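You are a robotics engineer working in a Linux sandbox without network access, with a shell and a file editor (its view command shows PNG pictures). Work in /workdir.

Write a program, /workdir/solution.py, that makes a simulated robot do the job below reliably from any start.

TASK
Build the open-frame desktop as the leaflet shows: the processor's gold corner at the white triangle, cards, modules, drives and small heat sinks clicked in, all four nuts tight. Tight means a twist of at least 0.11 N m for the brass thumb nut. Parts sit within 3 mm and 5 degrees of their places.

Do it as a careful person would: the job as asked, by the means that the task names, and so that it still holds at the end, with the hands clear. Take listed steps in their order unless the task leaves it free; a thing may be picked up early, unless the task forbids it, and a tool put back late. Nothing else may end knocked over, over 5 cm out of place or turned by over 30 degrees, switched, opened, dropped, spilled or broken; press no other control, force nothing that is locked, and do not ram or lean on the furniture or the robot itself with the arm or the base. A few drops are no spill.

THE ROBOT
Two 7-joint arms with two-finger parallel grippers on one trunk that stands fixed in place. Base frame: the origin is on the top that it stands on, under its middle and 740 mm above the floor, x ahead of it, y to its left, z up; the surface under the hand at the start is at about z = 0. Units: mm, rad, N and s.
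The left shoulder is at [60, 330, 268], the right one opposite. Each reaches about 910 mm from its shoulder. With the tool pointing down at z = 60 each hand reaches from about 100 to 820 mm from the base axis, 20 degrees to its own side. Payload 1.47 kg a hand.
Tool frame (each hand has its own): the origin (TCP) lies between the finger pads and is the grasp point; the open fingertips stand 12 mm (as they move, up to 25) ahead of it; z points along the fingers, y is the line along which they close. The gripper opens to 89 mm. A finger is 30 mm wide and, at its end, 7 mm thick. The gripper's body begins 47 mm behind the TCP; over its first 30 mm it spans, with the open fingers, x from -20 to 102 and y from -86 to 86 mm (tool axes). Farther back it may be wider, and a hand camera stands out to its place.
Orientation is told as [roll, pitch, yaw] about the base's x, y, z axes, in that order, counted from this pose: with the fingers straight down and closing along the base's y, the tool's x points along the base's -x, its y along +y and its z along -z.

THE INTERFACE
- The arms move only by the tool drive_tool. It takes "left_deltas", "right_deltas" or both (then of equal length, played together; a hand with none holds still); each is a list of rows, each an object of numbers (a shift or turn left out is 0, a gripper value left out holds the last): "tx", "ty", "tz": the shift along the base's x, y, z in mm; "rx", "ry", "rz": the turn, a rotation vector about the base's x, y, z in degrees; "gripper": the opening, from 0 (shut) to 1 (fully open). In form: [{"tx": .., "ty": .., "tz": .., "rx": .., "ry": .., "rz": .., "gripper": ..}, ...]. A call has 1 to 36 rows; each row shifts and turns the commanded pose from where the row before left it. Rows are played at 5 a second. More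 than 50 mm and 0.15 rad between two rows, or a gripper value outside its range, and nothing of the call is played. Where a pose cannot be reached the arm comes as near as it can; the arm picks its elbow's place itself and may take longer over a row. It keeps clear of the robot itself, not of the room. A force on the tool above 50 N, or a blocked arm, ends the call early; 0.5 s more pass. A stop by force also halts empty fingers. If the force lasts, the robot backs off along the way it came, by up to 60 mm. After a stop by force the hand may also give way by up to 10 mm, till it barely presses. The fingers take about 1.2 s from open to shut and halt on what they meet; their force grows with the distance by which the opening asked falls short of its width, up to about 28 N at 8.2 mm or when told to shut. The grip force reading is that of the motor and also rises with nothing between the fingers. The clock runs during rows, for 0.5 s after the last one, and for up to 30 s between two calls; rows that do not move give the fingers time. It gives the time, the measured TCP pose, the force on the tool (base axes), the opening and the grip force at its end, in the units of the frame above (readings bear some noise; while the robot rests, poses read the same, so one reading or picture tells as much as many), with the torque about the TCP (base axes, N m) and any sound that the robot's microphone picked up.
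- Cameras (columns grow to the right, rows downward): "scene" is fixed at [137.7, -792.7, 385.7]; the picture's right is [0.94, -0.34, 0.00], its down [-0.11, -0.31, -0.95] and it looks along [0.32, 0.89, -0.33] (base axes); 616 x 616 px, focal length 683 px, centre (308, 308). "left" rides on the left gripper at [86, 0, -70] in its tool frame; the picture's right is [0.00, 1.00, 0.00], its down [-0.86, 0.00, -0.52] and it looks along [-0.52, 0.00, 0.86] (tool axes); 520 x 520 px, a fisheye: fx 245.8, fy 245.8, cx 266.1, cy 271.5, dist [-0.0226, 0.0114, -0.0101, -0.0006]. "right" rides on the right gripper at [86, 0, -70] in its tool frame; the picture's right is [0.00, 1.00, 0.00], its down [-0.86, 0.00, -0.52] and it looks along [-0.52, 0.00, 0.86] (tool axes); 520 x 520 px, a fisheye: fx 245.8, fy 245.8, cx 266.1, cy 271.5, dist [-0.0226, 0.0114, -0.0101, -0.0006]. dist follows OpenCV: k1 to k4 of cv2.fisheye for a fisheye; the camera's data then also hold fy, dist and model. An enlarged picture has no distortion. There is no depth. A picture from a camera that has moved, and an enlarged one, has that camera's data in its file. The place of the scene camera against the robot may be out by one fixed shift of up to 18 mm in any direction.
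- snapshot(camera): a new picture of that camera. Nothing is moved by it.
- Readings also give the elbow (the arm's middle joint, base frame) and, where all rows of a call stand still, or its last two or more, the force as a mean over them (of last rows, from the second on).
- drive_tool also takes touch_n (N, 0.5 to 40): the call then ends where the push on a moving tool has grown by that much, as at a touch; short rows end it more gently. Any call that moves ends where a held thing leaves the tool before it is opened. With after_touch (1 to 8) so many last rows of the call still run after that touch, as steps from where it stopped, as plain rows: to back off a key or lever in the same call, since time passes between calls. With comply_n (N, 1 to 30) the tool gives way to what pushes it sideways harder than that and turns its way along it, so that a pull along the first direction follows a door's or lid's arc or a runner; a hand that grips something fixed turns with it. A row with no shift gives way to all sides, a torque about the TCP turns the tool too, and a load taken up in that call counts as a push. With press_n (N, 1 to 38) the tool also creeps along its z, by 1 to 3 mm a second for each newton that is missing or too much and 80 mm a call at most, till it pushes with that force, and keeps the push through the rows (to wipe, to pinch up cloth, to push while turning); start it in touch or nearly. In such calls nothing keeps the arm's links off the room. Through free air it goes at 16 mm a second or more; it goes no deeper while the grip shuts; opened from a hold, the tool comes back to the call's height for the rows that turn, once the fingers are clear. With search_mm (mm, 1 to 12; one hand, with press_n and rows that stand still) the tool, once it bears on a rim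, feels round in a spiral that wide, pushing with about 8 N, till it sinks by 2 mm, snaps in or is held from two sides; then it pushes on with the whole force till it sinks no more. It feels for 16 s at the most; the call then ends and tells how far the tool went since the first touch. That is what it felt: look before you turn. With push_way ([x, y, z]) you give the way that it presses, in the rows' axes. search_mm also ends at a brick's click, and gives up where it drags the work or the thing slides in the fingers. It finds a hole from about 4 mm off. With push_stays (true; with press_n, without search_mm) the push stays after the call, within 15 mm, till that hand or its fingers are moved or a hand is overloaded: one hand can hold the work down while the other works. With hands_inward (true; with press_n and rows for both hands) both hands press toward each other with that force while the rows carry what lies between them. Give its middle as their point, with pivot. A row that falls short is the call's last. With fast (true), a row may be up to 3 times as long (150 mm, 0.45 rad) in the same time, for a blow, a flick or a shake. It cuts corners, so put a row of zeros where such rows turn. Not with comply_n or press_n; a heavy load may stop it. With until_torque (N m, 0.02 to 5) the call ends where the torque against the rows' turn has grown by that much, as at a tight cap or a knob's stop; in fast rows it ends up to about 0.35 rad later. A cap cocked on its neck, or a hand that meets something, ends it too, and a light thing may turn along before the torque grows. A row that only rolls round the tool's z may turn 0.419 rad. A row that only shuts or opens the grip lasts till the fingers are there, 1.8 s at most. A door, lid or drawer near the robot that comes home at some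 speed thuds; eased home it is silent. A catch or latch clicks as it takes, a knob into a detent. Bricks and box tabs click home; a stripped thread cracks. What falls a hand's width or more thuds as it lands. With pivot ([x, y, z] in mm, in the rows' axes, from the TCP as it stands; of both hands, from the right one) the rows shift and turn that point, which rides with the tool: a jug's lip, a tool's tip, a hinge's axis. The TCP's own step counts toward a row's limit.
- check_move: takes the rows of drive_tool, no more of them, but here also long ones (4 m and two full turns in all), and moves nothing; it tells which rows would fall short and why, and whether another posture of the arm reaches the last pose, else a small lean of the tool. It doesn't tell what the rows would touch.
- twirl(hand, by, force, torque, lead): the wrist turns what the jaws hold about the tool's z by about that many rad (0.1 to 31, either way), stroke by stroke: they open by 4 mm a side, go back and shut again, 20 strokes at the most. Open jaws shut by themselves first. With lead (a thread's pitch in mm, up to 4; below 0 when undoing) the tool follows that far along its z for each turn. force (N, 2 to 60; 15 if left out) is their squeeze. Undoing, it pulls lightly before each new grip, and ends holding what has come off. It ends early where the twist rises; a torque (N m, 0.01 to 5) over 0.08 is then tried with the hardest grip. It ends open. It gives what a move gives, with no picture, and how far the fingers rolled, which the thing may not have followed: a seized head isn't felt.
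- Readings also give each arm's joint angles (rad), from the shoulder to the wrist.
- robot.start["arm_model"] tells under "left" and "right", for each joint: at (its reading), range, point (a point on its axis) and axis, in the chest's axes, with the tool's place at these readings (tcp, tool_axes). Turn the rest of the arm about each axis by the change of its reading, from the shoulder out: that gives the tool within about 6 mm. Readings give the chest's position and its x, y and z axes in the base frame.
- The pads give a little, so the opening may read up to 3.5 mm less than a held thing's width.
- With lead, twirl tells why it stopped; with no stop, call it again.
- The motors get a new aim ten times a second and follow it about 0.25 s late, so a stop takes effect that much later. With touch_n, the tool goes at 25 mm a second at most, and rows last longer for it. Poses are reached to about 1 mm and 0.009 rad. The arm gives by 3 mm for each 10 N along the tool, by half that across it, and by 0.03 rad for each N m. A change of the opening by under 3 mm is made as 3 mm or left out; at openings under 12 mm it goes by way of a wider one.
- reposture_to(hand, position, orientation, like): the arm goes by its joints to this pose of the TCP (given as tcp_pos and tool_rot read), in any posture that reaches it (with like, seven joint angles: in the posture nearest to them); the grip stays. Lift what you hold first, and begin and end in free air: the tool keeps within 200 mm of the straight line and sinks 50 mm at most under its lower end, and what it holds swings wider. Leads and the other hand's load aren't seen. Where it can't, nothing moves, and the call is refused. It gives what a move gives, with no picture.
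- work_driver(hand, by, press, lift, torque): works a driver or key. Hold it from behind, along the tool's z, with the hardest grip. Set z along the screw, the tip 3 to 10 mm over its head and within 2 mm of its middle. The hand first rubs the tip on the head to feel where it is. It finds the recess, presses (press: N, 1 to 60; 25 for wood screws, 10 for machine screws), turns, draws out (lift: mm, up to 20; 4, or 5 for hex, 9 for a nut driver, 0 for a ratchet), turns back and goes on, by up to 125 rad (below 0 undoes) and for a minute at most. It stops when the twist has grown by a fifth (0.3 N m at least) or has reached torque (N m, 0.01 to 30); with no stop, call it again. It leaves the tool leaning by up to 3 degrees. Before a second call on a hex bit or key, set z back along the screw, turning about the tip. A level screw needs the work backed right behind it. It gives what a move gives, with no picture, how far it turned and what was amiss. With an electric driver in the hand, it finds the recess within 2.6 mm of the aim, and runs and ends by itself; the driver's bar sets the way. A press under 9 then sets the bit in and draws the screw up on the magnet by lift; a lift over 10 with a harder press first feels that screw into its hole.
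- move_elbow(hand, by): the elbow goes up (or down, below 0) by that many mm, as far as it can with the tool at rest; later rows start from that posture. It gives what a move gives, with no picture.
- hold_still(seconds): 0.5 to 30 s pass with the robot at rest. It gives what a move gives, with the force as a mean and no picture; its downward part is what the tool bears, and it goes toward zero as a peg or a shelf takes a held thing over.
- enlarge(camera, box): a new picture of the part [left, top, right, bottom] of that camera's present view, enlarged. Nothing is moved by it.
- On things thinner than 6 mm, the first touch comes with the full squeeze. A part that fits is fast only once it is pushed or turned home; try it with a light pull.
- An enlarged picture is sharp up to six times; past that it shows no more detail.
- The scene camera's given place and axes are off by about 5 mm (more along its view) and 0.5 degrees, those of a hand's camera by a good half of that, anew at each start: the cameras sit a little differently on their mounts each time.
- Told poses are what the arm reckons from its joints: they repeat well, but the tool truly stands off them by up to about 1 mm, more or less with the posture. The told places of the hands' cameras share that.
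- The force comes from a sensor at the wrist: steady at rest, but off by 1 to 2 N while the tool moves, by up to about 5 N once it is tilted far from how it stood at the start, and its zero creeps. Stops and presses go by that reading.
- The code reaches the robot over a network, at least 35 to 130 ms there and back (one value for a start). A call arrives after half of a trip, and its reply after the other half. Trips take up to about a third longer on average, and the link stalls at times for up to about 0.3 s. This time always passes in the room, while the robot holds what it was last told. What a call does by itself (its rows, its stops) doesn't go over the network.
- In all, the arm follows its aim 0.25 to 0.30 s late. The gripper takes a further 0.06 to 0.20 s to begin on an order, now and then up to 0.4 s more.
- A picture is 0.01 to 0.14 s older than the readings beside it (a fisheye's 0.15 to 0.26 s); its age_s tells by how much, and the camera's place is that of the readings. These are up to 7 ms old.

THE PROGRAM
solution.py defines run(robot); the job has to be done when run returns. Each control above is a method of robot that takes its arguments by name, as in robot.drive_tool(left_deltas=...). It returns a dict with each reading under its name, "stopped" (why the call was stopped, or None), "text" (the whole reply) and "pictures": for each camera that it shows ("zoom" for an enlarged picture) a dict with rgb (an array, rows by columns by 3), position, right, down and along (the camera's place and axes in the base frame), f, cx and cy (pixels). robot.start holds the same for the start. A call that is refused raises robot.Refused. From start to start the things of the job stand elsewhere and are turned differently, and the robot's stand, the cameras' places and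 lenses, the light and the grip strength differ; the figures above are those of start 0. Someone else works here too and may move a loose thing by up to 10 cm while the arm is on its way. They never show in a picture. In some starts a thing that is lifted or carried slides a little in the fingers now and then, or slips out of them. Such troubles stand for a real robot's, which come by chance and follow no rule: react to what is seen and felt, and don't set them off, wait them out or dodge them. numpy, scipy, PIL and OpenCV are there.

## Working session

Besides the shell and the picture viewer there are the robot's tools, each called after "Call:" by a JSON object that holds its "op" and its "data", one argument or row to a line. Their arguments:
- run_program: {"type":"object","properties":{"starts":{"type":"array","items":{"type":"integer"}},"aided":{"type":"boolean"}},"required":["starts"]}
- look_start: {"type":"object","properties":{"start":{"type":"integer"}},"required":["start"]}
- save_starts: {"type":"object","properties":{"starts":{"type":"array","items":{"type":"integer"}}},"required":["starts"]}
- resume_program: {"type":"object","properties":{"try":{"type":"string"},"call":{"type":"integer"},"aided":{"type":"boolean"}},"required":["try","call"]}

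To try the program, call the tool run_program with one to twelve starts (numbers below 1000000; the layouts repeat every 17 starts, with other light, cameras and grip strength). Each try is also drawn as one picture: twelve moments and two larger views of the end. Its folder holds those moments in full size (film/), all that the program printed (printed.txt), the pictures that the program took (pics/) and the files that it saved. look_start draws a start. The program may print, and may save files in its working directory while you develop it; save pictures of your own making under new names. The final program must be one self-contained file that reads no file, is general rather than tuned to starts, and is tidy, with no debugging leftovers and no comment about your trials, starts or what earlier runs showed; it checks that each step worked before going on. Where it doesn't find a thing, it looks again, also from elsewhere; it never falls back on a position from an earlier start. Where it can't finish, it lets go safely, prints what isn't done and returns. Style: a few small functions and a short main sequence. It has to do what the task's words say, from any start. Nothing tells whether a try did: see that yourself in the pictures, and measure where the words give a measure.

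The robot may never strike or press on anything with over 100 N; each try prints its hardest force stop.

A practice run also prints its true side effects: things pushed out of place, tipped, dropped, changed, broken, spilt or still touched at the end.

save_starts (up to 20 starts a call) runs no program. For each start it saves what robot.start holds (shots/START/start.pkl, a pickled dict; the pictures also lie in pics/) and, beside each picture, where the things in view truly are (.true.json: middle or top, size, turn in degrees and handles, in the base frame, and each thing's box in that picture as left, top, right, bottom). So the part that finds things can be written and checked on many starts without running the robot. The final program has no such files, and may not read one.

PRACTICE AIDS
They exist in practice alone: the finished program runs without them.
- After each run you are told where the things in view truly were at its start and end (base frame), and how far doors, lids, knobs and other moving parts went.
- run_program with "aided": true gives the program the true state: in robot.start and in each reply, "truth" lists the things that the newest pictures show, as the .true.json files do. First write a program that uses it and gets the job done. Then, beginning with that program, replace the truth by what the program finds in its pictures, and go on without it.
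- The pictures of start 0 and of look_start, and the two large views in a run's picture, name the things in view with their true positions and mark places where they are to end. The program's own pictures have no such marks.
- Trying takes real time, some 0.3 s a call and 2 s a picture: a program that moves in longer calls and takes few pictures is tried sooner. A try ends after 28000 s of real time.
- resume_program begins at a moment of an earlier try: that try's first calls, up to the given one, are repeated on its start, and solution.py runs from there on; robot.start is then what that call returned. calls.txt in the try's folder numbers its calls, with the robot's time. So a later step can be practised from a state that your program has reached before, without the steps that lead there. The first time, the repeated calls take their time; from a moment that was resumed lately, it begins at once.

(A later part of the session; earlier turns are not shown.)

```bash
cd /workdir && cat src/k_work.py src/l_main.py
```

```text
# ---------------------------------------------------------------- handling parts

def measure(thing, view, spread, wide, others, axes=np.eye(4), stretch=0.0, rivals=()):
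    """A thing's pose and quality of fit in one view."""
    def fitted(guess, leeway):
        return fit(thing.shape, guess, [view], np.array(leeway), others, axes, stretch=stretch)

    return refit(fitted, thing.place, spread, wide, rivals)


def take(bench, arm, part, grip, joints):
    """Closes the hand on a part that lies ready or that the other hand shows. Gives the force on the empty hand."""
    width, expected = grip.widths[0], part.place
    arm.open_to(width + 2 * SLACK)
    try:
        arm.travel(joints, bench.scene(arm))
    except Trouble:
        part.shun(arm, grip)
        raise
    others = bench.sights(part) + [(hand_shape(round(arm.other.gap)), arm.other.place)]
    height, tilt = (1.5, 0.015) if arm.other.held or part.strayed else (0.4, 0.005)
    yaw = 0.005 if part.base in bench.racks else 0.03
    place, quality = measure(part, arm.look_at(part.outline(8)), [1.5, 1.5, height, tilt, tilt, yaw],
                             [4, 4, 2 * height, 0.04, 0.04, 3 * yaw], others, stretch=part.stretch)
    part.put(place, part.base)
    if quality < 0.1 or not part.is_near(expected, 7, 0.3):
        raise Trouble(f"the {part.name} is no longer where it was")

    def pinched(short):
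        return part.body.at(place).clearance(between_fingers(width).at(backed(tool, short))) < 0

    tool = place @ grip.tools[0]
    free, idle, shallow = arm.slide(backed(tool, 45), speed=80), arm.force, not pinched(4.5)
    free = free and arm.slide(backed(tool, 1.5 * shallow), speed=20, touch_n=5)
    if free and shallow:
        arm.open_to(width + 2)
        free = arm.slide(backed(tool, -3), speed=8, touch_n=4)
    if not free:
        arm.slide(backed(arm.place, 0.5))
    short = placed(inv(arm.place), tool[:3, 3])[2]
    if pinched(short + 1.5):
        arm.open_to(0)
        if max(0.25, width - 4) < arm.gap < width + 4.5:
            arm.held, arm.held_gap, part.tried = part, arm.gap, []
            part.put(backed(arm.place, -short) @ inv(grip.tools[0]), arm)
            return idle
    part.shun(arm, grip)
    withdraw(arm, max(width, arm.gap - SLACK))
    raise Trouble(f"the fingers missed the {part.name}")


def withdraw(arm, width):
    """Opens the hand and takes it back."""
    arm.held = None
    arm.open_to(width + 2 * SLACK)
    arm.slide(backed(arm.place, APPROACH), speed=100)


def check_hold(bench, arm):
    """Measures how the part sits in the hand, where it may have slid or turned. Tells whether that is about as it was."""
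    part, expected, closing = arm.held, arm.held.place, arm.place[:3, 1]
    if part.hidden_by(arm):
        return True
    pads, down = pose(placed(arm.place, (fingertip(arm.gap) - 8) * Z)), closing[2] * closing - Z
    slid = np.array([pads @ pose(way * down, turn * closing) @ inv(pads) @ expected
                     for way, turn in itertools.product((0, 6, 12, 18, 24), (-0.2, 0, 0.2))])
    rivals = [*slid[part.body.at(slid).clearance(between_fingers(arm.gap).at(arm.place)) < 0], *(expected @ turn for turn in part.lookalikes)]
    view = arm.look_at(part.outline(8))
    place, quality = measure(part, view, [0.45, 0.3, 2.8, 0.008, 0.009, 0.008], [4, 0.4, 4, 0.012, 0.12, 0.012],
                             bench.sights(part), arm.place, part.stretch, rivals)
    if quality > 0.1:
        part.put(part.marked(place, view), arm)
    return part.is_near(expected, 6, 0.15)


def check_frame(bench, arm, seat):
    """Measures where the frame stands, by the camera that is to guide the hand. Tells whether it showed there clearly."""
    frame, others = bench.frame, bench.sights(bench.frame)
    if seat[2, 3] > bench.fan.seat[2, 3]:
        frame, others = bench.frame_with_fan, bench.sights(bench.frame, bench.fan)
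        frame.put(bench.frame.place)
    points = frame.shape.edges[0]
    view = arm.look_at(placed(frame.place, points[np.linalg.norm((points - seat[:3, 3])[:, :2], axis=1) < 75]), 115)
    place, quality = measure(frame, view, [1.2, 1.2, 0.6, 0.003, 0.003, 0.005], [4, 4, 0.6, 0.003, 0.003, 0.02], others)
    bench.frame.put(place)
    return quality > 0.16


def is_in_seat(bench, part):
    return any(part.is_near(raised(bench.frame.place @ seat, 2), 4, 0.3) for seat in part.seats)


def lies_home(bench, part):
    """Tells whether the part is one that is only laid in, and lies where it should."""
    loose = not part.clicks and not isinstance(part, Nut)
    return loose and any(part.is_near(bench.frame.place @ seat, 2, 3 * DEG) for seat in part.seats)


def pick(bench, part):
    """Finds the part and lifts it. Tells whether it did, or else the part lies home or holds fast in its seat."""
    views = locate(bench, part)
    part.put(part.marked(part.place, views[0]))
    if lies_home(bench, part):
        return False
    part.tried.append(part.middle)
    arm, (grip, *_) = choose(bench, part, [(arm, at_pick(bench, arm, part, part.grips)[0]) for arm in bench.arms])
    usable_grip, joints = at_pick(bench, arm, part, grip)
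    if np.isinf(usable_grip.costs[0]):
        part.shun(arm, grip)
        raise Trouble(f"the {part.name} is out of reach")
    in_seat = is_in_seat(bench, part)
    on_rack = min(part.body.at(part.place).clearance(rack.body.at(rack.place)) for rack in bench.racks) < 2
    pull = 1.7 + part.shape.radius / 60 if on_rack else 4 if in_seat else 12
    bench.make_way(arm)
    idle, start = take(bench, arm, part, grip, joints[0])[2], arm.place
    if arm.slide(raised(start, 22), speed=25, touch_n=pull + 2.5 + max(0, arm.force[2] - idle)) and idle - arm.force[2] < pull:
        arm.slide(raised(start, LIFT), speed=80)
        return True
    arm.slide(start, speed=25, touch_n=10)
    part.put(part.place)
    part.shun(arm, grip)
    withdraw(arm, arm.gap)
    if not in_seat:
        raise Trouble(f"the {part.name} sticks")
    return False


def held_grip(arm):
    return Grips(inv(arm.held.local)[None], np.array([arm.gap + 1]), np.zeros(1))


def hand_over(bench, giver, grip):
    part = giver.held
    give_joints, take_joints = meeting(bench, giver, part, grip)
    bench.go(giver, give_joints)
    if check_hold(bench, giver):
        take(bench, giver.other, part, grip, take_joints)
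        withdraw(giver, giver.gap)


def regrip(bench, part):
    """Passes the part from hand to hand till it is held so that it can go in."""
    for _ in range(5):
        arm = part.base
        check_hold(bench, arm)
        _, (_, *onward) = choose(bench, part, [(arm, held_grip(arm))])
        if not onward:
            return
        hand_over(bench, arm, onward[0])
    raise Trouble(f"the {part.name} keeps changing hands")


def lay_down(bench, arm):
    """Puts what the hand holds on a free spot of the table."""
    hand, scene = arm.hand(), bench.scene(arm, parked=True)
    spots = pose(RNG.uniform((170, -350, 0), (480, 550, 0), (400, 3)))
    spots = spots[np.argsort(-Boxes.of([(-30, 30, -30, 30, 45, 50)]).at(spots).clearance(scene, 90).round())[:40]]
    reach = (hand.poses[:, 2, 3] + hand.extent()[:, 2]).max()
    tools = spots @ downward(reach * Z, RNG.uniform(-np.pi, np.pi, len(spots)))
    joints, found = arm.postures([raised(tools, 25), tools], hand, scene, 15)
    if not found.any():
        raise Trouble(f"there is no room to put the {arm.held.name} down")
    bench.go(arm, joints[found.argmax()])
    arm.lower(40)
    arm.lose()
    withdraw(arm, arm.gap + 20)


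# ---------------------------------------------------------------- setting parts in

def height_above(bench, part, seat):
    return part.middle[2] - placed(bench.frame.place @ seat, part.shape.middle)[2]


def offer(bench, arm, doubting=True):
    """Brings the held part just above its seat, and gives that seat."""
    part = arm.held
    costs, (seat,), (joints,) = at_seat(bench, arm, part, held_grip(arm))
    if np.isinf(costs[0]):
        raise Trouble(f"the {part.name} cannot be set in as it is held")
    bench.go(arm, joints)
    for height in (8, 3):
        if not check_hold(bench, arm):
            arm.slide(raised(arm.place, part.depth + HOVER - height_above(bench, part, seat)), speed=50)
            raise Trouble(f"the {part.name} has moved in the fingers")
        if not check_frame(bench, arm, seat) and doubting and height > 3:
            follow(bench, bench.frame, views_round(bench, bench.frame, 2))
            return offer(bench, arm, False)
        arm.slide(raised(bench.frame.place @ seat, part.depth + height) @ inv(part.local), speed=3 * height, touch_n=4)
    return seat


def feel_in(bench, arm, seat):
    """Lowers the held part into its seat. It feels for the mouth if it lands on the rim, and rocks if it jams there."""
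    part, clicks, mouth = arm.held, arm.clicks, raised(bench.frame.place @ seat, arm.held.depth)
    foot = np.r_[placed(mouth, part.shape.middle)[:2], bench.frame.place[2, 3] + part.seat[2, 3] + part.depth]
    for way in (None, 2.5, Z, arm.place[:3, 1], 4, Z):
        if np.ndim(way):
            arm.rock(foot, 1.6 * DEG * way)
        elif way:
            arm.feel_round(way)
        arm.lower(height_above(bench, part, seat) + 8)
        if arm.clicks > clicks or height_above(bench, part, seat) < part.entered:
            break
    if isinstance(part, Nut):
        arm.feel_round(2.5)
    missed = height_above(bench, part, seat) >= part.entered or np.linalg.norm((part.middle - foot)[:2]) > 4
    if missed and arm.clicks == clicks and not part.hidden_by(arm):
        arm.slide(raised(arm.place, part.depth + HOVER - height_above(bench, part, seat)), speed=30)
        raise Trouble(f"the {part.name} does not go in")


def stand_over(bench, part, height, gap, cost_of):
    """Brings the nearest hand that can over the part's seat, fingers down. Gives it, and its pose with their tips at height."""
    tools = part.seat @ downward((height + fingertip(gap)) * Z, np.arange(0, 360, 15) * DEG)
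    for arm in sorted(bench.arms, key=lambda arm: np.linalg.norm(arm.place[:3, 3] - part.middle)):
        scene, lowest = bench.scene(arm, part, parked=True), bench.frame.place @ tools
        joints, found = arm.postures([raised(lowest, 40), lowest], hand_boxes(gap), scene, 5)
        costs = np.where(found & (hand_boxes(gap).at(lowest).clearance(scene) > 2), cost_of(arm, tools, joints), np.inf)
        if np.isfinite(costs.min()):
            arm.open_to(gap)
            bench.go(arm, joints[costs.argmin()])
            check_frame(bench, arm, part.seat)
            return arm, bench.frame.place @ tools[costs.argmin()]
    raise Trouble(f"no hand gets at the {part.name}")


def press_home(bench, part):
    """Presses on the part with shut fingertips that lie across it. Tells whether it clicked."""
    def cost_of(arm, tools, joints):
        crossing = np.abs(tools[:, 0, 0])
        return np.where(crossing > 0.6, np.abs(joints - arm.joints).max(1) - 3 * crossing, np.inf)

    arm, lowest = stand_over(bench, part, part.shape.high[2] - 3, 0, cost_of)
    clicks = arm.clicks
    if arm.slide(raised(lowest, 12), speed=40, touch_n=4) and not arm.lower(26):
        arm.slide(raised(lowest, 40), speed=60)
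        return False
    arm.press(42)
    arm.slide(raised(lowest, 40), speed=60)
    return arm.clicks > clicks


def roll_home(bench, coin):
    """Rolls a coin cell that stands loose in its socket on by steps, and presses after each. Tells whether it clicked."""
    def cost_of(arm, tools, joints):
        return np.where(np.abs(tools[:, 0, 1]) > 0.99, strain(joints), np.inf)

    arm, upright = stand_over(bench, coin, 13, 3 + 2 * SLACK, cost_of)
    before, after = (pose(coin.middle, way * 12 * DEG * upright[:3, 1]) @ pose(-coin.middle) @ upright for way in (-1, 1))
    clicks = arm.clicks
    arm.slide(raised(before, 15), speed=40)
    for _ in range(22):
        arm.slide(before, speed=20, touch_n=6)
        arm.open_to(0)
        if arm.clicks > clicks or not 2 < arm.gap < 5:
            break
        arm.slide(raised(after, 4), speed=25, touch_n=8)
        arm.lower(5)
        arm.press(30)
        arm.open_to(3 + 2 * SLACK)
    withdraw(arm, 3)
    return arm.clicks > clicks


def click_in(bench, part):
    """Makes a part click that stands in its seat. Tells whether it did."""
    return press_home(bench, part) or (roll_home if isinstance(part, Coin) else press_home)(bench, part)


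def turn_nut(arm, nut, lowest, way):
    """Turns a nut by one stroke, in the middle of the wrist's range, where the elbow keeps still. Tells what stopped it."""
    middle = raised(lowest, max(0.5, 3.5 - nut.turned * nut.pitch / (2 * np.pi)))
    if not all(arm.slide(middle @ pose(turn=roll * Z), speed=25, touch_n=5) for roll in (0, -way * nut.stroke / 2)):
        return "a touch"
    reply = arm.call("twirl", hand=arm.side, by=way * nut.stroke, lead=way * nut.pitch, torque=0.16)
    nut.turned += way * max(0.5, abs(reply.get("fingers rolled", 0)))
    return (reply["stopped"] or "") if arm.gap > nut.width else "an empty grip"


def screw_down(bench, nut):
    """Turns a nut down its stud, and tells whether it got as far as it was to go. One that jams early is undone again."""
    arm, lowest = stand_over(bench, nut, 3.5, nut.width + 2 * SLACK, lambda arm, tools, joints: strain(joints) + np.abs(joints[:, 6]))
    seen = lowest = levelled(lowest, lowest[2, 3])
    stop = ""
    while nut.turned < (72 if nut.snug else 28) and (not stop or "too hard" in stop):
        stop = turn_nut(arm, nut, lowest, 1)
        drawn = (0.6 * lowest + 0.4 * arm.place - seen)[:3, 3] * [1, 1, 0]  # the stud draws the hand toward its axis
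        lowest = pose(drawn.clip(-3.5, 3.5)) @ seen
    jammed = "torque" in stop and nut.turned < 24
    while jammed and nut.turned > -3 and not turn_nut(arm, nut, lowest, -1):
        pass
    withdraw(arm, nut.width)
    return not jammed if "torque" in stop else not nut.snug and nut.turned >= 28


def is_seated(bench, arm, part):
    """Tells whether the part shows at its place."""
    view, seat = arm.look_at(part.outline(8)), part.place
    place, quality = measure(part, view, [0.8, 0.8, 0.5, 0.008, 0.008, 0.01], [3, 3, 2, 0.08, 0.08, 0.06], bench.sights(part), stretch=part.stretch)
    part.put(part.marked(place, view))
    seated = quality > 0.15 and part.is_near(seat, part.leeway, 4 * DEG)
    part.put(seat, bench.frame)
    return seated


def set_in(bench, arm):
    """Sets the held part into its seat, makes it fast and lets go. Tells whether it is home."""
    part, clicks = arm.held, arm.clicks
    seat, width = offer(bench, arm), arm.gap
    feel_in(bench, arm, seat)
    if isinstance(part, Nut):
        part.turned = 0.0
    elif arm.clicks == clicks:
        arm.press(26 if part.clicks else 7)
    height, part.strayed = height_above(bench, part, seat), True
    part.put(bench.frame.place @ seat, bench.frame)
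    withdraw(arm, width)
    if isinstance(part, Nut):
        return screw_down(bench, part)
    if part.clicks:
        return arm.clicks > clicks or click_in(bench, part)
    return height < part.down and is_seated(bench, arm, part)


def make_fast(bench, part):
    """Finishes a part that has caught in its seat by itself. Tells whether it is home."""
    part.put(part.place, bench.frame)
    if isinstance(part, Nut):
        return screw_down(bench, part)
    if part.clicks:
        return press_home(bench, part) or height_above(bench, part, part.seat) < 1.5
    return lies_home(bench, part)


def install(bench, part):
    """Gets a part into its place, taking it up again from wherever a failed attempt has left it."""
    failures = 0
    for _ in range(9):
        try:
            if isinstance(part.base, Arm) or pick(bench, part):
                regrip(bench, part)
                part.done = set_in(bench, part.base)
            else:
                part.done = make_fast(bench, part)
            if part.done:
                return
            raise Trouble(f"the {part.name} is not home")
        except Exception as trouble:
            print(f"{part.name}: {trouble}")
            failures = failures + 1 if isinstance(part.base, Arm) else 0
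        if failures > 1:
            part.shun(part.base, held_grip(part.base))
            with contextlib.suppress(Trouble, Slip):
                lay_down(bench, part.base)


def tighten(bench, nuts):
    """Draws the nuts tight crosswise, and goes round twice, so that the fan stays level and none is left slack."""
    for nut in 2 * nuts:
        started, nut.done, nut.snug = nut.done, False, True
        with contextlib.suppress(Trouble):
            nut.done = started and screw_down(bench, nut)
        if not nut.done:
            install(bench, nut)
def is_blocked(bench, part):
    """Tells whether another part lies on this one, or no grip gets at it."""
    covered = any(part.body.at(raised(part.place, 15)).clearance(other.body.at(other.place)) < 0
                  and other.middle[2] > part.middle[2] for other in bench.parts if other is not part)
    return covered or all(np.isinf(at_pick(bench, arm, part, part.grips)[0].costs.min()) for arm in bench.arms)


def clear_away(bench):
    """Puts down what the hands still hold, and takes them out of the way."""
    for arm in bench.arms:
        with contextlib.suppress(Trouble, Slip):
            if arm.held:
                lay_down(bench, arm)
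    for arm in bench.arms:
        with contextlib.suppress(Trouble, Slip):
            bench.make_way(arm)


def run(robot):
    bench = Bench(robot)
    try:
        survey(bench)
        for step in bench.steps:
            for part in sorted(step, key=lambda part: is_blocked(bench, part)):
                install(bench, part)
            if isinstance(step[0], Nut):
                tighten(bench, step)
            if not all(part.done for part in step):
                break
    except Exception as trouble:
        print(trouble)
    clear_away(bench)
    undone = [part.name for part in bench.parts if not part.done]
    print("Not done: " + ", ".join(undone) if undone else "The desktop is built.")
```

```bash
cd /workdir && cat src/g_parts.py src/h_bench.py src/f_models.py
```

```text
class Thing:
    """Something on the table. It may rest on, or be held by, a base that it moves with."""

    def __init__(self, name, solids, body=None):
        self.name, self.shape, self.body = name, Shape(solids), bounds(solids) if body is None else body
        self.base = self.local = self.first_place = None
        self.strayed = False  # it may have tumbled

    def put(self, place, base=None):
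        self.base, self.local = base, place if base is None else inv(base.place) @ place

    @property
    def place(self):
        return self.local if self.base is None else self.base.place @ self.local

    @property
    def sight(self):
        return self.shape, self.place

    @property
    def middle(self):
        return placed(self.place, self.shape.middle)

    def outline(self, margin=0.0):
        """The corners of a box round the thing."""
        return placed(self.place, np.array(list(itertools.product(*zip(self.shape.low - margin, self.shape.high + margin)))))


UPRIGHT = np.eye(4)
ON_EITHER_FACE = [pose(turn=side * np.pi / 2 * Y) for side in (1, -1)]
ON_A_FACE = ON_EITHER_FACE[:1]
ON_ITS_SIDE = [pose(turn=np.pi / 2 * X)]
TUMBLED = [UPRIGHT] + ON_EITHER_FACE + [pose(turn=quarters * np.pi / 2 * X) for quarters in (1, 2, 3)]
SLACK = 4.0  # how far each open finger stands off what it is to grip


@dataclass
class Grips:
    """Ways to hold a part: the tool's poses in the part's axes, the widths between the fingers, and how poor each is."""
    tools: np.ndarray
    widths: np.ndarray
    costs: np.ndarray

    def __getitem__(self, which):
        return Grips(self.tools[which], self.widths[which], self.costs[which])

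    def clearance(self, place, scene, slack=SLACK, spare=0.0):
        gaps = np.zeros(len(self.widths))
        for width in np.unique(self.widths):
            same = self.widths == width
            gaps[same] = hand_boxes(width + 2 * spare, slack).at(place @ self.tools[same]).clearance(scene, 5)
        return gaps


def grips_on(pinch, middle):
    """The tool's pose, the width and the cost of many grips on two opposite faces."""
    axis, low, high = pinch[0], np.array(pinch[1::2]), np.array(pinch[2::2])
    (closing, u, v), size, centre = np.roll(np.eye(3), -axis, 0), high - low, (low + high) / 2
    shares, overhang = np.linspace(-0.5, 0.5, 21), max(0, abs(centre - middle)[axis] - 40)
    face = (shares[:, None, None] * u + shares[:, None] * v).reshape(-1, 3) * size
    for angle, offset in itertools.product(np.arange(0, 360, 15) * DEG, np.arange(-7, 8) * (8 if size @ (u + v) > 45 else 4)):
        z = np.cos(angle) * u + np.sin(angle) * v
        x = np.cross(closing, z)
        under = face[np.abs(face @ x - offset) < 15]
        for depth in (3, 6, 8, 11, 15, 22, 30) if len(under) > 40 else ():
            tip = (under @ z).min() + depth
            touched = under[under @ z < tip]
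            spread = np.sqrt(touched.var(0).sum()) + 0.1
            lever = np.linalg.norm(np.cross(centre + touched.mean(0) - middle, closing))
            cost = (8 + lever) / (6 * spread) + 2 / depth + abs(touched.mean(0) @ x - offset) / 15
            if cost < 3.6:
                for side in (1, -1):
                    origin = centre + offset * x + (tip - fingertip(size[axis])) * z
                    yield pose_of_axes(origin, side * x, side * closing, z), size[axis], cost + overhang / 8


class Part(Thing):
    """A thing to be built in.

    seat is its place on the frame, where it fits in so many turns about the upright and goes in by depth.
    pinches are boxes whose opposite faces the fingers may grip: the axis across them, then x0, x1, y0, y1, z0, z1.
    It may be lying in those rests, or be at home: on that rack, at that place.
    """
    spins = np.eye(4)[None]  # the turns of a round part about its axis
    down, leeway = 2.5, 3.0  # how high over its seat the hand may leave it, and how far from there it may then seem to lie

    def __init__(self, name, solids, seat, turns, depth, pinches, lying=(), home=None, clicks=True):
        super().__init__(name, solids)
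        self.seat, self.equals = pose(seat), (self.spins[:, None] @ turns_about(Z, turns)).reshape(-1, 4, 4)
        self.depth, self.pinches, self.lying, self.home, self.clicks = depth, pinches, list(lying), home, clicks
        self.stretch = 0.003 + 0.5 / self.shape.radius
        self.done, self.mishaps = False, collections.Counter()
        self.tried = []  # where it has been reached for in vain

    def put(self, place, base=None):
        super().put(place, base)
        if base is None and self.home and self.is_near(self.holder, 4, 0.1):
            super().put(place, self.home[0])

    def is_near(self, place, shift, turn):
        """Tells whether the part is within a shift and a turn of a place."""
        step = step_between(place @ pose(self.shape.middle), self.place @ pose(self.shape.middle))
        return np.linalg.norm(step[:3]) < shift and np.linalg.norm(step[3:]) < turn

    def shun(self, arm, grip):
        """Makes a grip that did not work, those like it and the arm that tried it less welcome."""
        self.grips.costs += np.abs(self.grips.tools - grip.tools[0])[:, :3, :3].max((1, 2)) < 0.3
        self.mishaps[arm] += 1

    def hidden_by(self, arm):
        """Tells whether too little of the part shows between the fingers to measure it there."""
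        return False

    @property
    def seats(self):
        return self.seat @ self.equals

    @property
    def entered(self):
        """The height above its seat under which the part is surely past the rim."""
        return max(1.5, self.depth / 3)

    @property
    def holder(self):
        return self.home[0].place @ pose(self.home[1])

    @cached_property
    def rests(self):
        """The different ways up in which the part may come to lie."""
        rests = []
        for rest in TUMBLED:
            if all((turned(self.equals, rest[2, :3]) @ known[2, :3]).max() < 0.99 for known in rests):
                rests.append(rest)
        return rests

    @cached_property
    def lookalikes(self):
        """The turns about its middle after which the part fills the same room, but is not the same."""
        size, middle, turns = self.shape.high - self.shape.low, self.shape.middle, [np.eye(4)]
        for turn in pose(turn=Rotation.create_group("O").as_rotvec()):
            same = any(np.allclose(turn[:3, :3], (known @ equal)[:3, :3], atol=0.01) for known in turns for equal in self.equals)
            if np.allclose(np.abs(turned(turn, size)), size, atol=1) and not same:
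                turns.append(turn)
        return [pose(middle) @ turn @ pose(-middle) for turn in turns[1:]]

    @cached_property
    def grips(self):
        found = []
        for pinch in self.pinches:
            grips = Grips(*map(np.array, zip(*grips_on(pinch, self.shape.skin[0].mean(0)))))
            grips = grips[grips.clearance(np.eye(4), self.body, spare=0.6) > 0.2]
            is_round = self.spins[-1, pinch[0], pinch[0]] < 0.99
            found += [(spin @ grips.tools, grips.widths, grips.costs) for spin in self.spins[:6 if is_round else 1]]
        return Grips(*map(np.concatenate, zip(*found)))

    def marked(self, place, view):
        """The place, turned so that the part's mark lies on the one in the view."""
        return place


class Processor(Part):
    """The fingertips land on the socket's rim before it is down, so it drops the last bit."""
    entered, down, leeway = 4.5, 4.5, 2.2

    def marked(self, place, view):
        places = place @ turns_about(Z, 4)
        spots = view.pixels(placed(places, ring((-9.6, -9.6, 4.8), 1.8)))
        gold = likeness(view.colours(spots), GOLD).mean(1) * (placed(inv(place), view.camera[:3, 3])[2] > 20)
        return places[np.argmax(gold + [0.1, 0, 0, 0])]


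class Nut(Part):
    entered, spins, width, pitch, stroke = 7.5, turns_about(Z, 12), 17.6, 0.7, 150 * DEG
    turned = 0.0  # how far it has gone onto its stud
    snug = False  # it is to be drawn tight, and not only run down to just above the fan


class Coin(Part):
    """It clicks in only with its own top up, which no picture tells. In its holder it has rolled against the slot's end."""
    spins = pose(10 * Z) @ turns_about(X, 12) @ pose(-10 * Z)

    def put(self, place, base=None):
        shift = placed(inv(self.holder) @ place, self.shape.middle) - self.shape.middle
        super().put(self.holder @ pose(shift) if base is None and np.linalg.norm(shift) < 4 else place, base)

    def hidden_by(self, arm):
        return arm.gap < 10

    @property
    def seats(self):
        return super().seats[:None if self.strayed else 2]

    @property
    def holder(self):
        return super().holder @ pose(10 * Z, 6 * DEG * X) @ pose(-10 * Z)


class Rack(Thing):
    """A rack, which is known by the coloured parts that stand in it."""

    def __init__(self, name, solids, stock):
        super().__init__(name, solids)
        stock = [solid for solids, holder in stock for solid in moved(solids, pose(holder))]
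        self.stock, self.stocked = Shape(stock), Shape(solids + stock)


def slot(name, height=BOARD + 4):
    return (*SLOTS[name][1:3], height)


def across(axes, x, y, z0, z1):
    return [("xyz".index(axis), -x, x, -y, y, z0, z1) for axis in axes]


BRACKET_PINCHES = [(2, -2.7, 15.2, 76, 83, 10, 72), (1, -2.7, 15.2, 82, 83, 62, 72)]


def leaflet_steps(parts_rack, card_rack):
    """The parts, step by step as the leaflet has them."""
    return [
        [Processor("processor", PROCESSOR, (*SOCKET, BOARD + 5), 1, 4,
                   across("xy", 15.4, 15.4, 1.2, 4.7) + across("xy", 18.6, 18.6, 0, 1.2) + across("z", 15.4, 15.4, 0, 4.7),
                   home=(parts_rack, (0, 0, 18)), clicks=False)],
        [Part("chipset heat sink", CHIPSET_SINK, slot("chipset", BOARD + 2), 4, 3, across("xyz", 17, 17, 0, 14)),
         Part("regulator heat sink", REGULATOR_SINK, slot("regulator", BOARD + 2), 2, 3, across("xyz", 28, 8, 0, 22), ON_ITS_SIDE)],
        [Part("processor cooler", COOLER, (*SOCKET, BOARD + 10), 2, 50, across("xyz", 30, 30, 0, 26), clicks=False)],
        [Part("cooler fan", FAN, (*SOCKET, BOARD + 36), 4, 24, across("xyz", 30, 30, 0, 15), clicks=False)],
        [Nut("thumb nut", NUT, (*(SOCKET + stud), BOARD + 51), 1, 9, across("x", 8.8, 8.8, 3, 11) + across("z", 7, 7, 0, 11),
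             clicks=False) for stud in STUDS],
        [Part("memory stick", MEMORY, slot(name), 2, 3, [(0, -3.3, 3.3, -66, 66, 8, 36), (2, -0.7, 0.7, -66, 66, 0, 36)],
              ON_A_FACE, (card_rack, holder)) for name, holder in MEMORY_HOLDERS.items()],
        [Part("power module", POWER, slot("power"), 2, 6,
              [(0, -6.5, 6.5, -22, 22, 16, 39.5), (1, -0.8, 0.8, -26, 26, 12, 42), (1, -5, 5, -25.5, 25.5, 0, 12),
               (2, -5, 5, -26, 26, 0, 42)], ON_A_FACE, (parts_rack, (55, 70, 8))),
         Part("flash module", FLASH, slot("flash"), 2, 3.5, across("xy", 3.1, 11.4, 8, 44) + across("z", 3.1, 10, 0, 44), ON_A_FACE, (parts_rack, (10, 75, 8))),
         Coin("coin cell", COIN, slot("coin"), 2, 6, across("x", 1.6, 7, 3, 17) + across("y", 1.6, 10, 7, 13),
              ON_A_FACE, (parts_rack, (-35, 74, 8)))],
        [Part("network card", NETWORK, slot("network"), 1, 6,
              [(0, -0.8, 0.8, -30, 60, 10, 62), (0, -0.8, 9.8, 0, 24, 24, 48), (1, 0.8, 9.8, 0, 24, 24, 48),
               (2, 0.8, 9.8, 0, 24, 24, 48), (2, -0.8, 0.8, 20, 80, 10, 62), (2, -0.8, 0.8, -15, 15, 0, 62),
               (1, -0.8, 0.8, -17, 17, 0, 10), (2, 0.8, 14, 60.5, 82, 18, 56), (1, 0.8, 14, 60.5, 83, 18, 56),
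               *BRACKET_PINCHES], ON_EITHER_FACE, (card_rack, (-101.3, -11.2, 8))),
         Part("graphics card", GRAPHICS, slot("graphics"), 1, 6,
              [(0, -0.8, 14.6, -62, 70, 12, 60), (2, -0.8, 0.8, -40, 40, 0, 62), (2, 0.8, 14.6, -62, 70, 12.3, 60),
               (2, -0.8, 0.8, 44, 80, 10, 62), *BRACKET_PINCHES], ON_EITHER_FACE, (card_rack, (-54.3, -10, 8)))],
        [Part(colour + " disk drive", drive(colour), (*BAYS[colour], 18), 2, 20.5,
              [(1, -35, 35, -5.8, 5.8, 60, 106), (0, -34.8, 34.8, -5, 5, 20, 106)], ON_ITS_SIDE, (parts_rack, holder))
         for colour, holder in DRIVE_HOLDERS.items()]]
# ---------------------------------------------------------------- the bench

class Bench:
    """The two arms, the room and the things in it."""

    def __init__(self, robot):
        self.arms = left, right = Arm(robot, "left"), Arm(robot, "right")
        left.other, right.other = right, left
        self.frame, self.leaflet = Thing("frame", FRAME, FRAME_BODY), Thing("leaflet", LEAFLET, LEAFLET_BODY)
        self.racks = (Rack("parts rack", PARTS_RACK, [(drive(colour), holder) for colour, holder in DRIVE_HOLDERS.items()]),
                      Rack("card rack", CARD_RACK, [(MEMORY, holder) for holder in MEMORY_HOLDERS.values()]))
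        self.steps = leaflet_steps(*self.racks)
        self.parts = [part for step in self.steps for part in step]
        self.fan, self.frame_with_fan = self.steps[3][0], Thing("frame", FRAME + FAN_ON_STUDS)
        self.first_views = []
        self.set_walls(680, table_edge([left.first_view], 1, 420) - 8)
        self.unknown = Boxes.of([(150, 900, -900, 900, 0, 115), (500, 900, -300, 500, 0, 270), (-200, 150, -900, 900, 0, 60)])

    def set_walls(self, back, left):
        self.back, self.left = back, left
        self.room = Boxes.of(TRUNK + [(-400, 1000, -900, 900, -200, 0), (back, 1000, -900, 900, 0, 1200),
                                      (-400, 1000, left, 1000, 0, 1200), (-400, 1000, left - 25, left, 260, 1200)])
        self.walls = Shape([box("grey", back, 1200, -1200, 1200, -1, 800), box("grey", -1200, 1200, left, 1200, -1, 800),
                            box("grey", -1200, -40, -1200, 1200, -1, 0), rod("grey", 0, 0, 52, 0, 150)]
                           + [rod("white", *arm.foot[:2], 66, 0, 150) for arm in self.arms]), np.eye(4)

    def found(self, *without):
        things = self.frame, self.leaflet, *self.racks, *self.parts
        return [thing for thing in things if thing.local is not None and thing not in without]

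    def sights(self, *without):
        return [thing.sight for thing in self.found(*without)]

    def bodies(self, *without):
        return sum((thing.body.at(thing.place) for thing in self.found(*without)), self.room)

    def scene(self, arm, *without, parked=False):
        """All that the arm must keep clear of, with the other arm where it is or parked."""
        return self.bodies(arm.held, *without) + self.unknown + arm.other.boxes(PARKED if parked else arm.other.joints)

    def park(self, arm):
        arm.travel(PARKED, self.scene(arm))

    def make_way(self, arm):
        """Parks the other arm, and before that this one if it stands in the other's way."""
        try:
            self.park(arm.other)
        except Trouble:
            self.park(arm)
            self.park(arm.other)

    def go(self, arm, joints):
        """Takes an arm to a posture, with the other one out of the way."""
        self.make_way(arm)
        arm.travel(joints, self.scene(arm))

    def look(self, points, distance, unlike=(), heading=None, arms=None):
        """A view of the points, by the nearest arm that can get one, with an empty hand if possible."""
        target = points.mean(0)
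        for arm in arms or sorted(self.arms, key=lambda arm: (bool(arm.held), np.linalg.norm(arm.foot - target))):
            with contextlib.suppress(Trouble):
                self.go(arm, arm.viewpoint(target, distance, self.scene(arm, parked=True), unlike, heading))
                return arm.look_at(points)
        raise Trouble(f"no camera gets a view of {np.round(target)}")

    def look_again(self, view):
        arm, joints, points = view.station
        self.go(arm, joints)
        if arm.gap < OPEN - 3:
            arm.open_to(OPEN)
        return arm.look_at(points)
# ---------------------------------------------------------------- the things of the job
# The frame's x points to the drive bays and its y to the ports. A part's origin is the middle of what goes into its seat.

#<FRAME
BOARD = 20
SOCKET = np.array([-3, 25])
STUDS = [(-25, -25), (25, 25), (-25, 25), (25, -25)]
# Colour, middle, size and height above the board.
SLOTS = {"memory 1": ("black", -66, 25, 7, 138.5, 7), "memory 2": ("black", 60, 25, 7, 138.5, 7),
         "graphics": ("blue", -118, 35, 7.1, 89.6, 10), "network": ("white", -162, 35, 7.1, 39.6, 10),
         "power": ("white", 56, -88, 15.6, 56.6, 10), "flash": ("black", -78, -88, 6.8, 25.5, 6.5),
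         "coin": ("black", -142, -88, 8.7, 25.5, 10), "chipset": ("grey", -4, -88, 27.8, 27.8, 2.5),
         "regulator": ("grey", -3, 80, 49.8, 9.8, 2.3)}
BAYS = {"orange": (131, -30), "teal": (131, 15), "purple": (131, 60)}
FRAME = ([box("white", -175, 175, -130, 130, 0, 10), block("green", -48, 0, 244, 244, BOARD - 1.6, BOARD),
          block("black", *SOCKET, 43, 43, BOARD, BOARD + 3.8), block("gold", *SOCKET, 32.1, 32.1, BOARD, BOARD + 4),
          box("black", 92, 170, -46, 76, 10, 12), box("steel", -168, -104, 103, 111, BOARD, BOARD + 11.5)]
         + [block(colour, x, y, x_size, y_size, BOARD, BOARD + top) for colour, x, y, x_size, y_size, top in SLOTS.values()]
         + [block("black", x, y, 76.5, 16, 12, 38.4) for x, y in BAYS.values()]
         + [box("steel", x0, x1, 104, 124, BOARD, BOARD + top) for x0, x1, top in
            ((-78, -61, 28), (-56, -40, 16), (-34, -4, 12), (2, 20, 30), (27, 42, 16))]
         + [block("black", x, y, size, size, BOARD, BOARD + 0.5) for x, y, size in
            ((-134, 60, 8), (-134, 30, 10), (-110, -85, 14), (-42, -65, 8), (-42, -105, 10))])
FRAME_BODY = bounds(FRAME) + Boxes.of([(x, x, y, y, BOARD, 78, 2.5) for x, y in SOCKET + STUDS]
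                                      + [(-110, -90, -60, 95, BOARD, BOARD + 8), (-40, 40, -60, -30, BOARD, BOARD + 8)])
#>
#<LEAFLET
LEAFLET = [prism("white", [(0, 0), (262, 150), (0, 150)], -212, 212, 1)]
LEAFLET_SLOPE = pose(turn=np.arctan2(150, 262) * Y)
LEAFLET_BODY = Boxes.of([(0, 80, -215, 215, -40, 302, 6)]).at(LEAFLET_SLOPE)
#>
#<PARTS_RACK
DRIVE_HOLDERS = {"orange": (132, 40, 8), "teal": (132, 85, 8), "purple": (132, -5, 8)}
MEMORY_HOLDERS = {"memory 2": (44, 0, 8), "memory 1": (0, 0, 8)}
PARTS_RACK = ([box("grey", -58, 179, -29, 109, 0, 8), block("grey", 0, 0, 22, 22, 8, 18), block("grey", 55, 70, 15.6, 56.6, 8, 18),
               block("grey", 10, 75, 13, 23, 8, 28), block("grey", -35, 74, 8.7, 25.5, 8, 18)]
              + [block("grey", x, y, 76.5, 16, 8, 30) for x, y, _ in DRIVE_HOLDERS.values()])
#>
#<CARD_RACK
CARD_RACK = ([box("grey", -119, 68, -83.5, 83.5, 0, 8), block("grey", -54.4, -10, 7, 89.6, 8, 17.5),
              block("grey", -101.4, -11.4, 7, 39.6, 8, 17.5), block("grey", -101, 53, 12, 11, 8, 18),
              block("grey", -101.4, -38, 8, 8, 8, 45)] + [block("grey", x, -63, 3, 8, 8, 45) for x in (-57, -37)]
             + [block("grey", x, 0, 7, 138.5, 8, 14) for x in (0, 44)]
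             + [block("grey", x, y, 13, 8, 8, 35) for x in (0, 44) for y in (-62, 62)])
#>
#<PROCESSOR
PROCESSOR = [block("green", 0, 0, 37.2, 37.2, 0, 1.2), block("grey", 0, 0, 30.75, 30.75, 1.2, 4.7),
             prism("gold", [(-14.2, -14.2), (0, -14.2), (-14.2, 0)], 4.7, 4.8)]
#>
#<CHIPSET_SINK
CHIPSET_SINK = ([block("black", 0, 0, 34, 34, 0, 2), block("brass", 0, 0, 34, 34, 2, 13.9)]
                + [block("gold", x, y, 3, 3, 13.9, 14) for x, y in itertools.product(np.linspace(-15.5, 15.5, 7), repeat=2)])
#>
#<REGULATOR_SINK
REGULATOR_SINK = ([block("black", 0, 0, 56, 16, 0, P(5.3))]
                  + [block("black", x, y, 3, 3, 5, 22) for x in np.linspace(-26.5, 26.5, 11) for y in (-6.5, 0, 6.5)])
#>
#<COOLER
PINS = [*itertools.product(np.linspace(-28.5, 28.5, 13), np.linspace(-17.5, 17.5, 8)),
        *itertools.product(np.linspace(-17.5, 17.5, 8), (-28.5, -23, 23, 28.5))]
COOLER = ([block("grey", 0, 0, 60, 60, 0, 5), block("steel", 0, 0, 60, 38, 5, 25.9), block("steel", 0, 0, 38, 60, 5, 25.9)]
          + [block("white", x, y, 2.9, 2.9, 25.9, 26) for x, y in PINS] + [rod("black", x, y, 2.3, 5, 5.1) for x, y in STUDS])
#>
#<FAN
FAN = ([block("dark", 0, 0, 60, 60, 0, 15), rod("steel", 0, 0, 28.5, 15, 15.05), rod("white", 0, 0, 12.3, 15, 15.1)]
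       + [rod("black", x, y, 2.3, 15, 15.1) for x, y in STUDS])
FAN_ON_STUDS = moved(FAN[:3] + [rod("grey", x, y, 1.9, 15, 24) for x, y in STUDS], pose((*SOCKET, BOARD + 36)))
#>
#<NUT
NUT = [rod("ochre", 0, 0, P(4.5), 0, 3), rod("ochre", 0, 0, P(8.6), P(3), 11), rod("any", 0, 0, P(2.1), 11, 11.1)]
#>
#<MEMORY
MEMORY = [block("black", 0, 0, 1.4, 133, 0, 8), block("red", 0, 0, P(6.5), P(132), 8, P(36))]
#>
#<POWER
POWER = ([block("white", 0, 0, P(10), P(51), 0, P(12)), block("yellow", 0, 0, 1.6, P(51.8), 12, P(41.8))]
         + [block("dark", 0, y * 17, P(12.6), P(10.5), P(28.3), P(39.5)) for y in (-1, 0, 1)]
         + [rod("any", y * 17, P(20), P(3.8), -6.5, 6.5, 0) for y in (-1, 0, 1)])
#>
#<FLASH
FLASH = [block("black", 0, 0, 1.4, 20, 0, 8), block("blue", 0, 0, P(6.2), P(22.8), 8, P(44))]
#>
#<COIN
COIN = [rod("grey", 0, 10, 10, -1.6, 1.6, 0)]
#>
#<NETWORK
BRACKET = [box("steel", -2.7, 15.2, 82, 83, 10, 72), box("steel", -2.7, 15.2, 83, 92.5, 71.5, 72)]
NETWORK = BRACKET + [block("gold", 0, 0, 1.7, 32, 1.2, 5.4), block("green", 0, 0, 1.6, 33.8, 0, 10),
                     box("green", -0.8, 0.8, -30, 82, 10, 62), box("black", 0.8, 9.8, 0, 24, 24, 48),
                     box("grey", 0.8, 14, 60.5, 82, 18, 34), box("grey", 0.8, 14, 60.5, 82, 40, 56)]
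GRAPHICS = BRACKET + [block("gold", 0, 0, 1.7, 82, 1.2, 5.4), block("black", 0, 0, 1.6, 83.8, 0, 10),
                      box("black", -0.8, 0.8, -66, 82, 10, 62), box("dark", 0.8, 14.6, -62, 70, 12.3, 59.7),
                      box("grey", 0.8, 8, -62, 70, 59.7, 60), rod("steel", 2, 36, 22.3, 14.6, 14.7, 0),
                      rod("dark", 2, 36, 9.8, 14.6, 14.8, 0)]
#>
#<DRIVE
DRIVE_CAP = [(89.5, 34.3), (104.5, 34.3), (106, 32.9), (106, -32.9), (104.5, -34.3), (89.5, -34.3)]


def drive(colour):
    return [block("dark", 0, 0, 70, 9.6, 0, 91), block("white", 0, 0, 59, 9.8, 31, 67), block(colour, 0, 0, 59, 9.8, 67, 82),
            prism(colour, DRIVE_CAP, -5.8, 5.8, 1)]
#>
```

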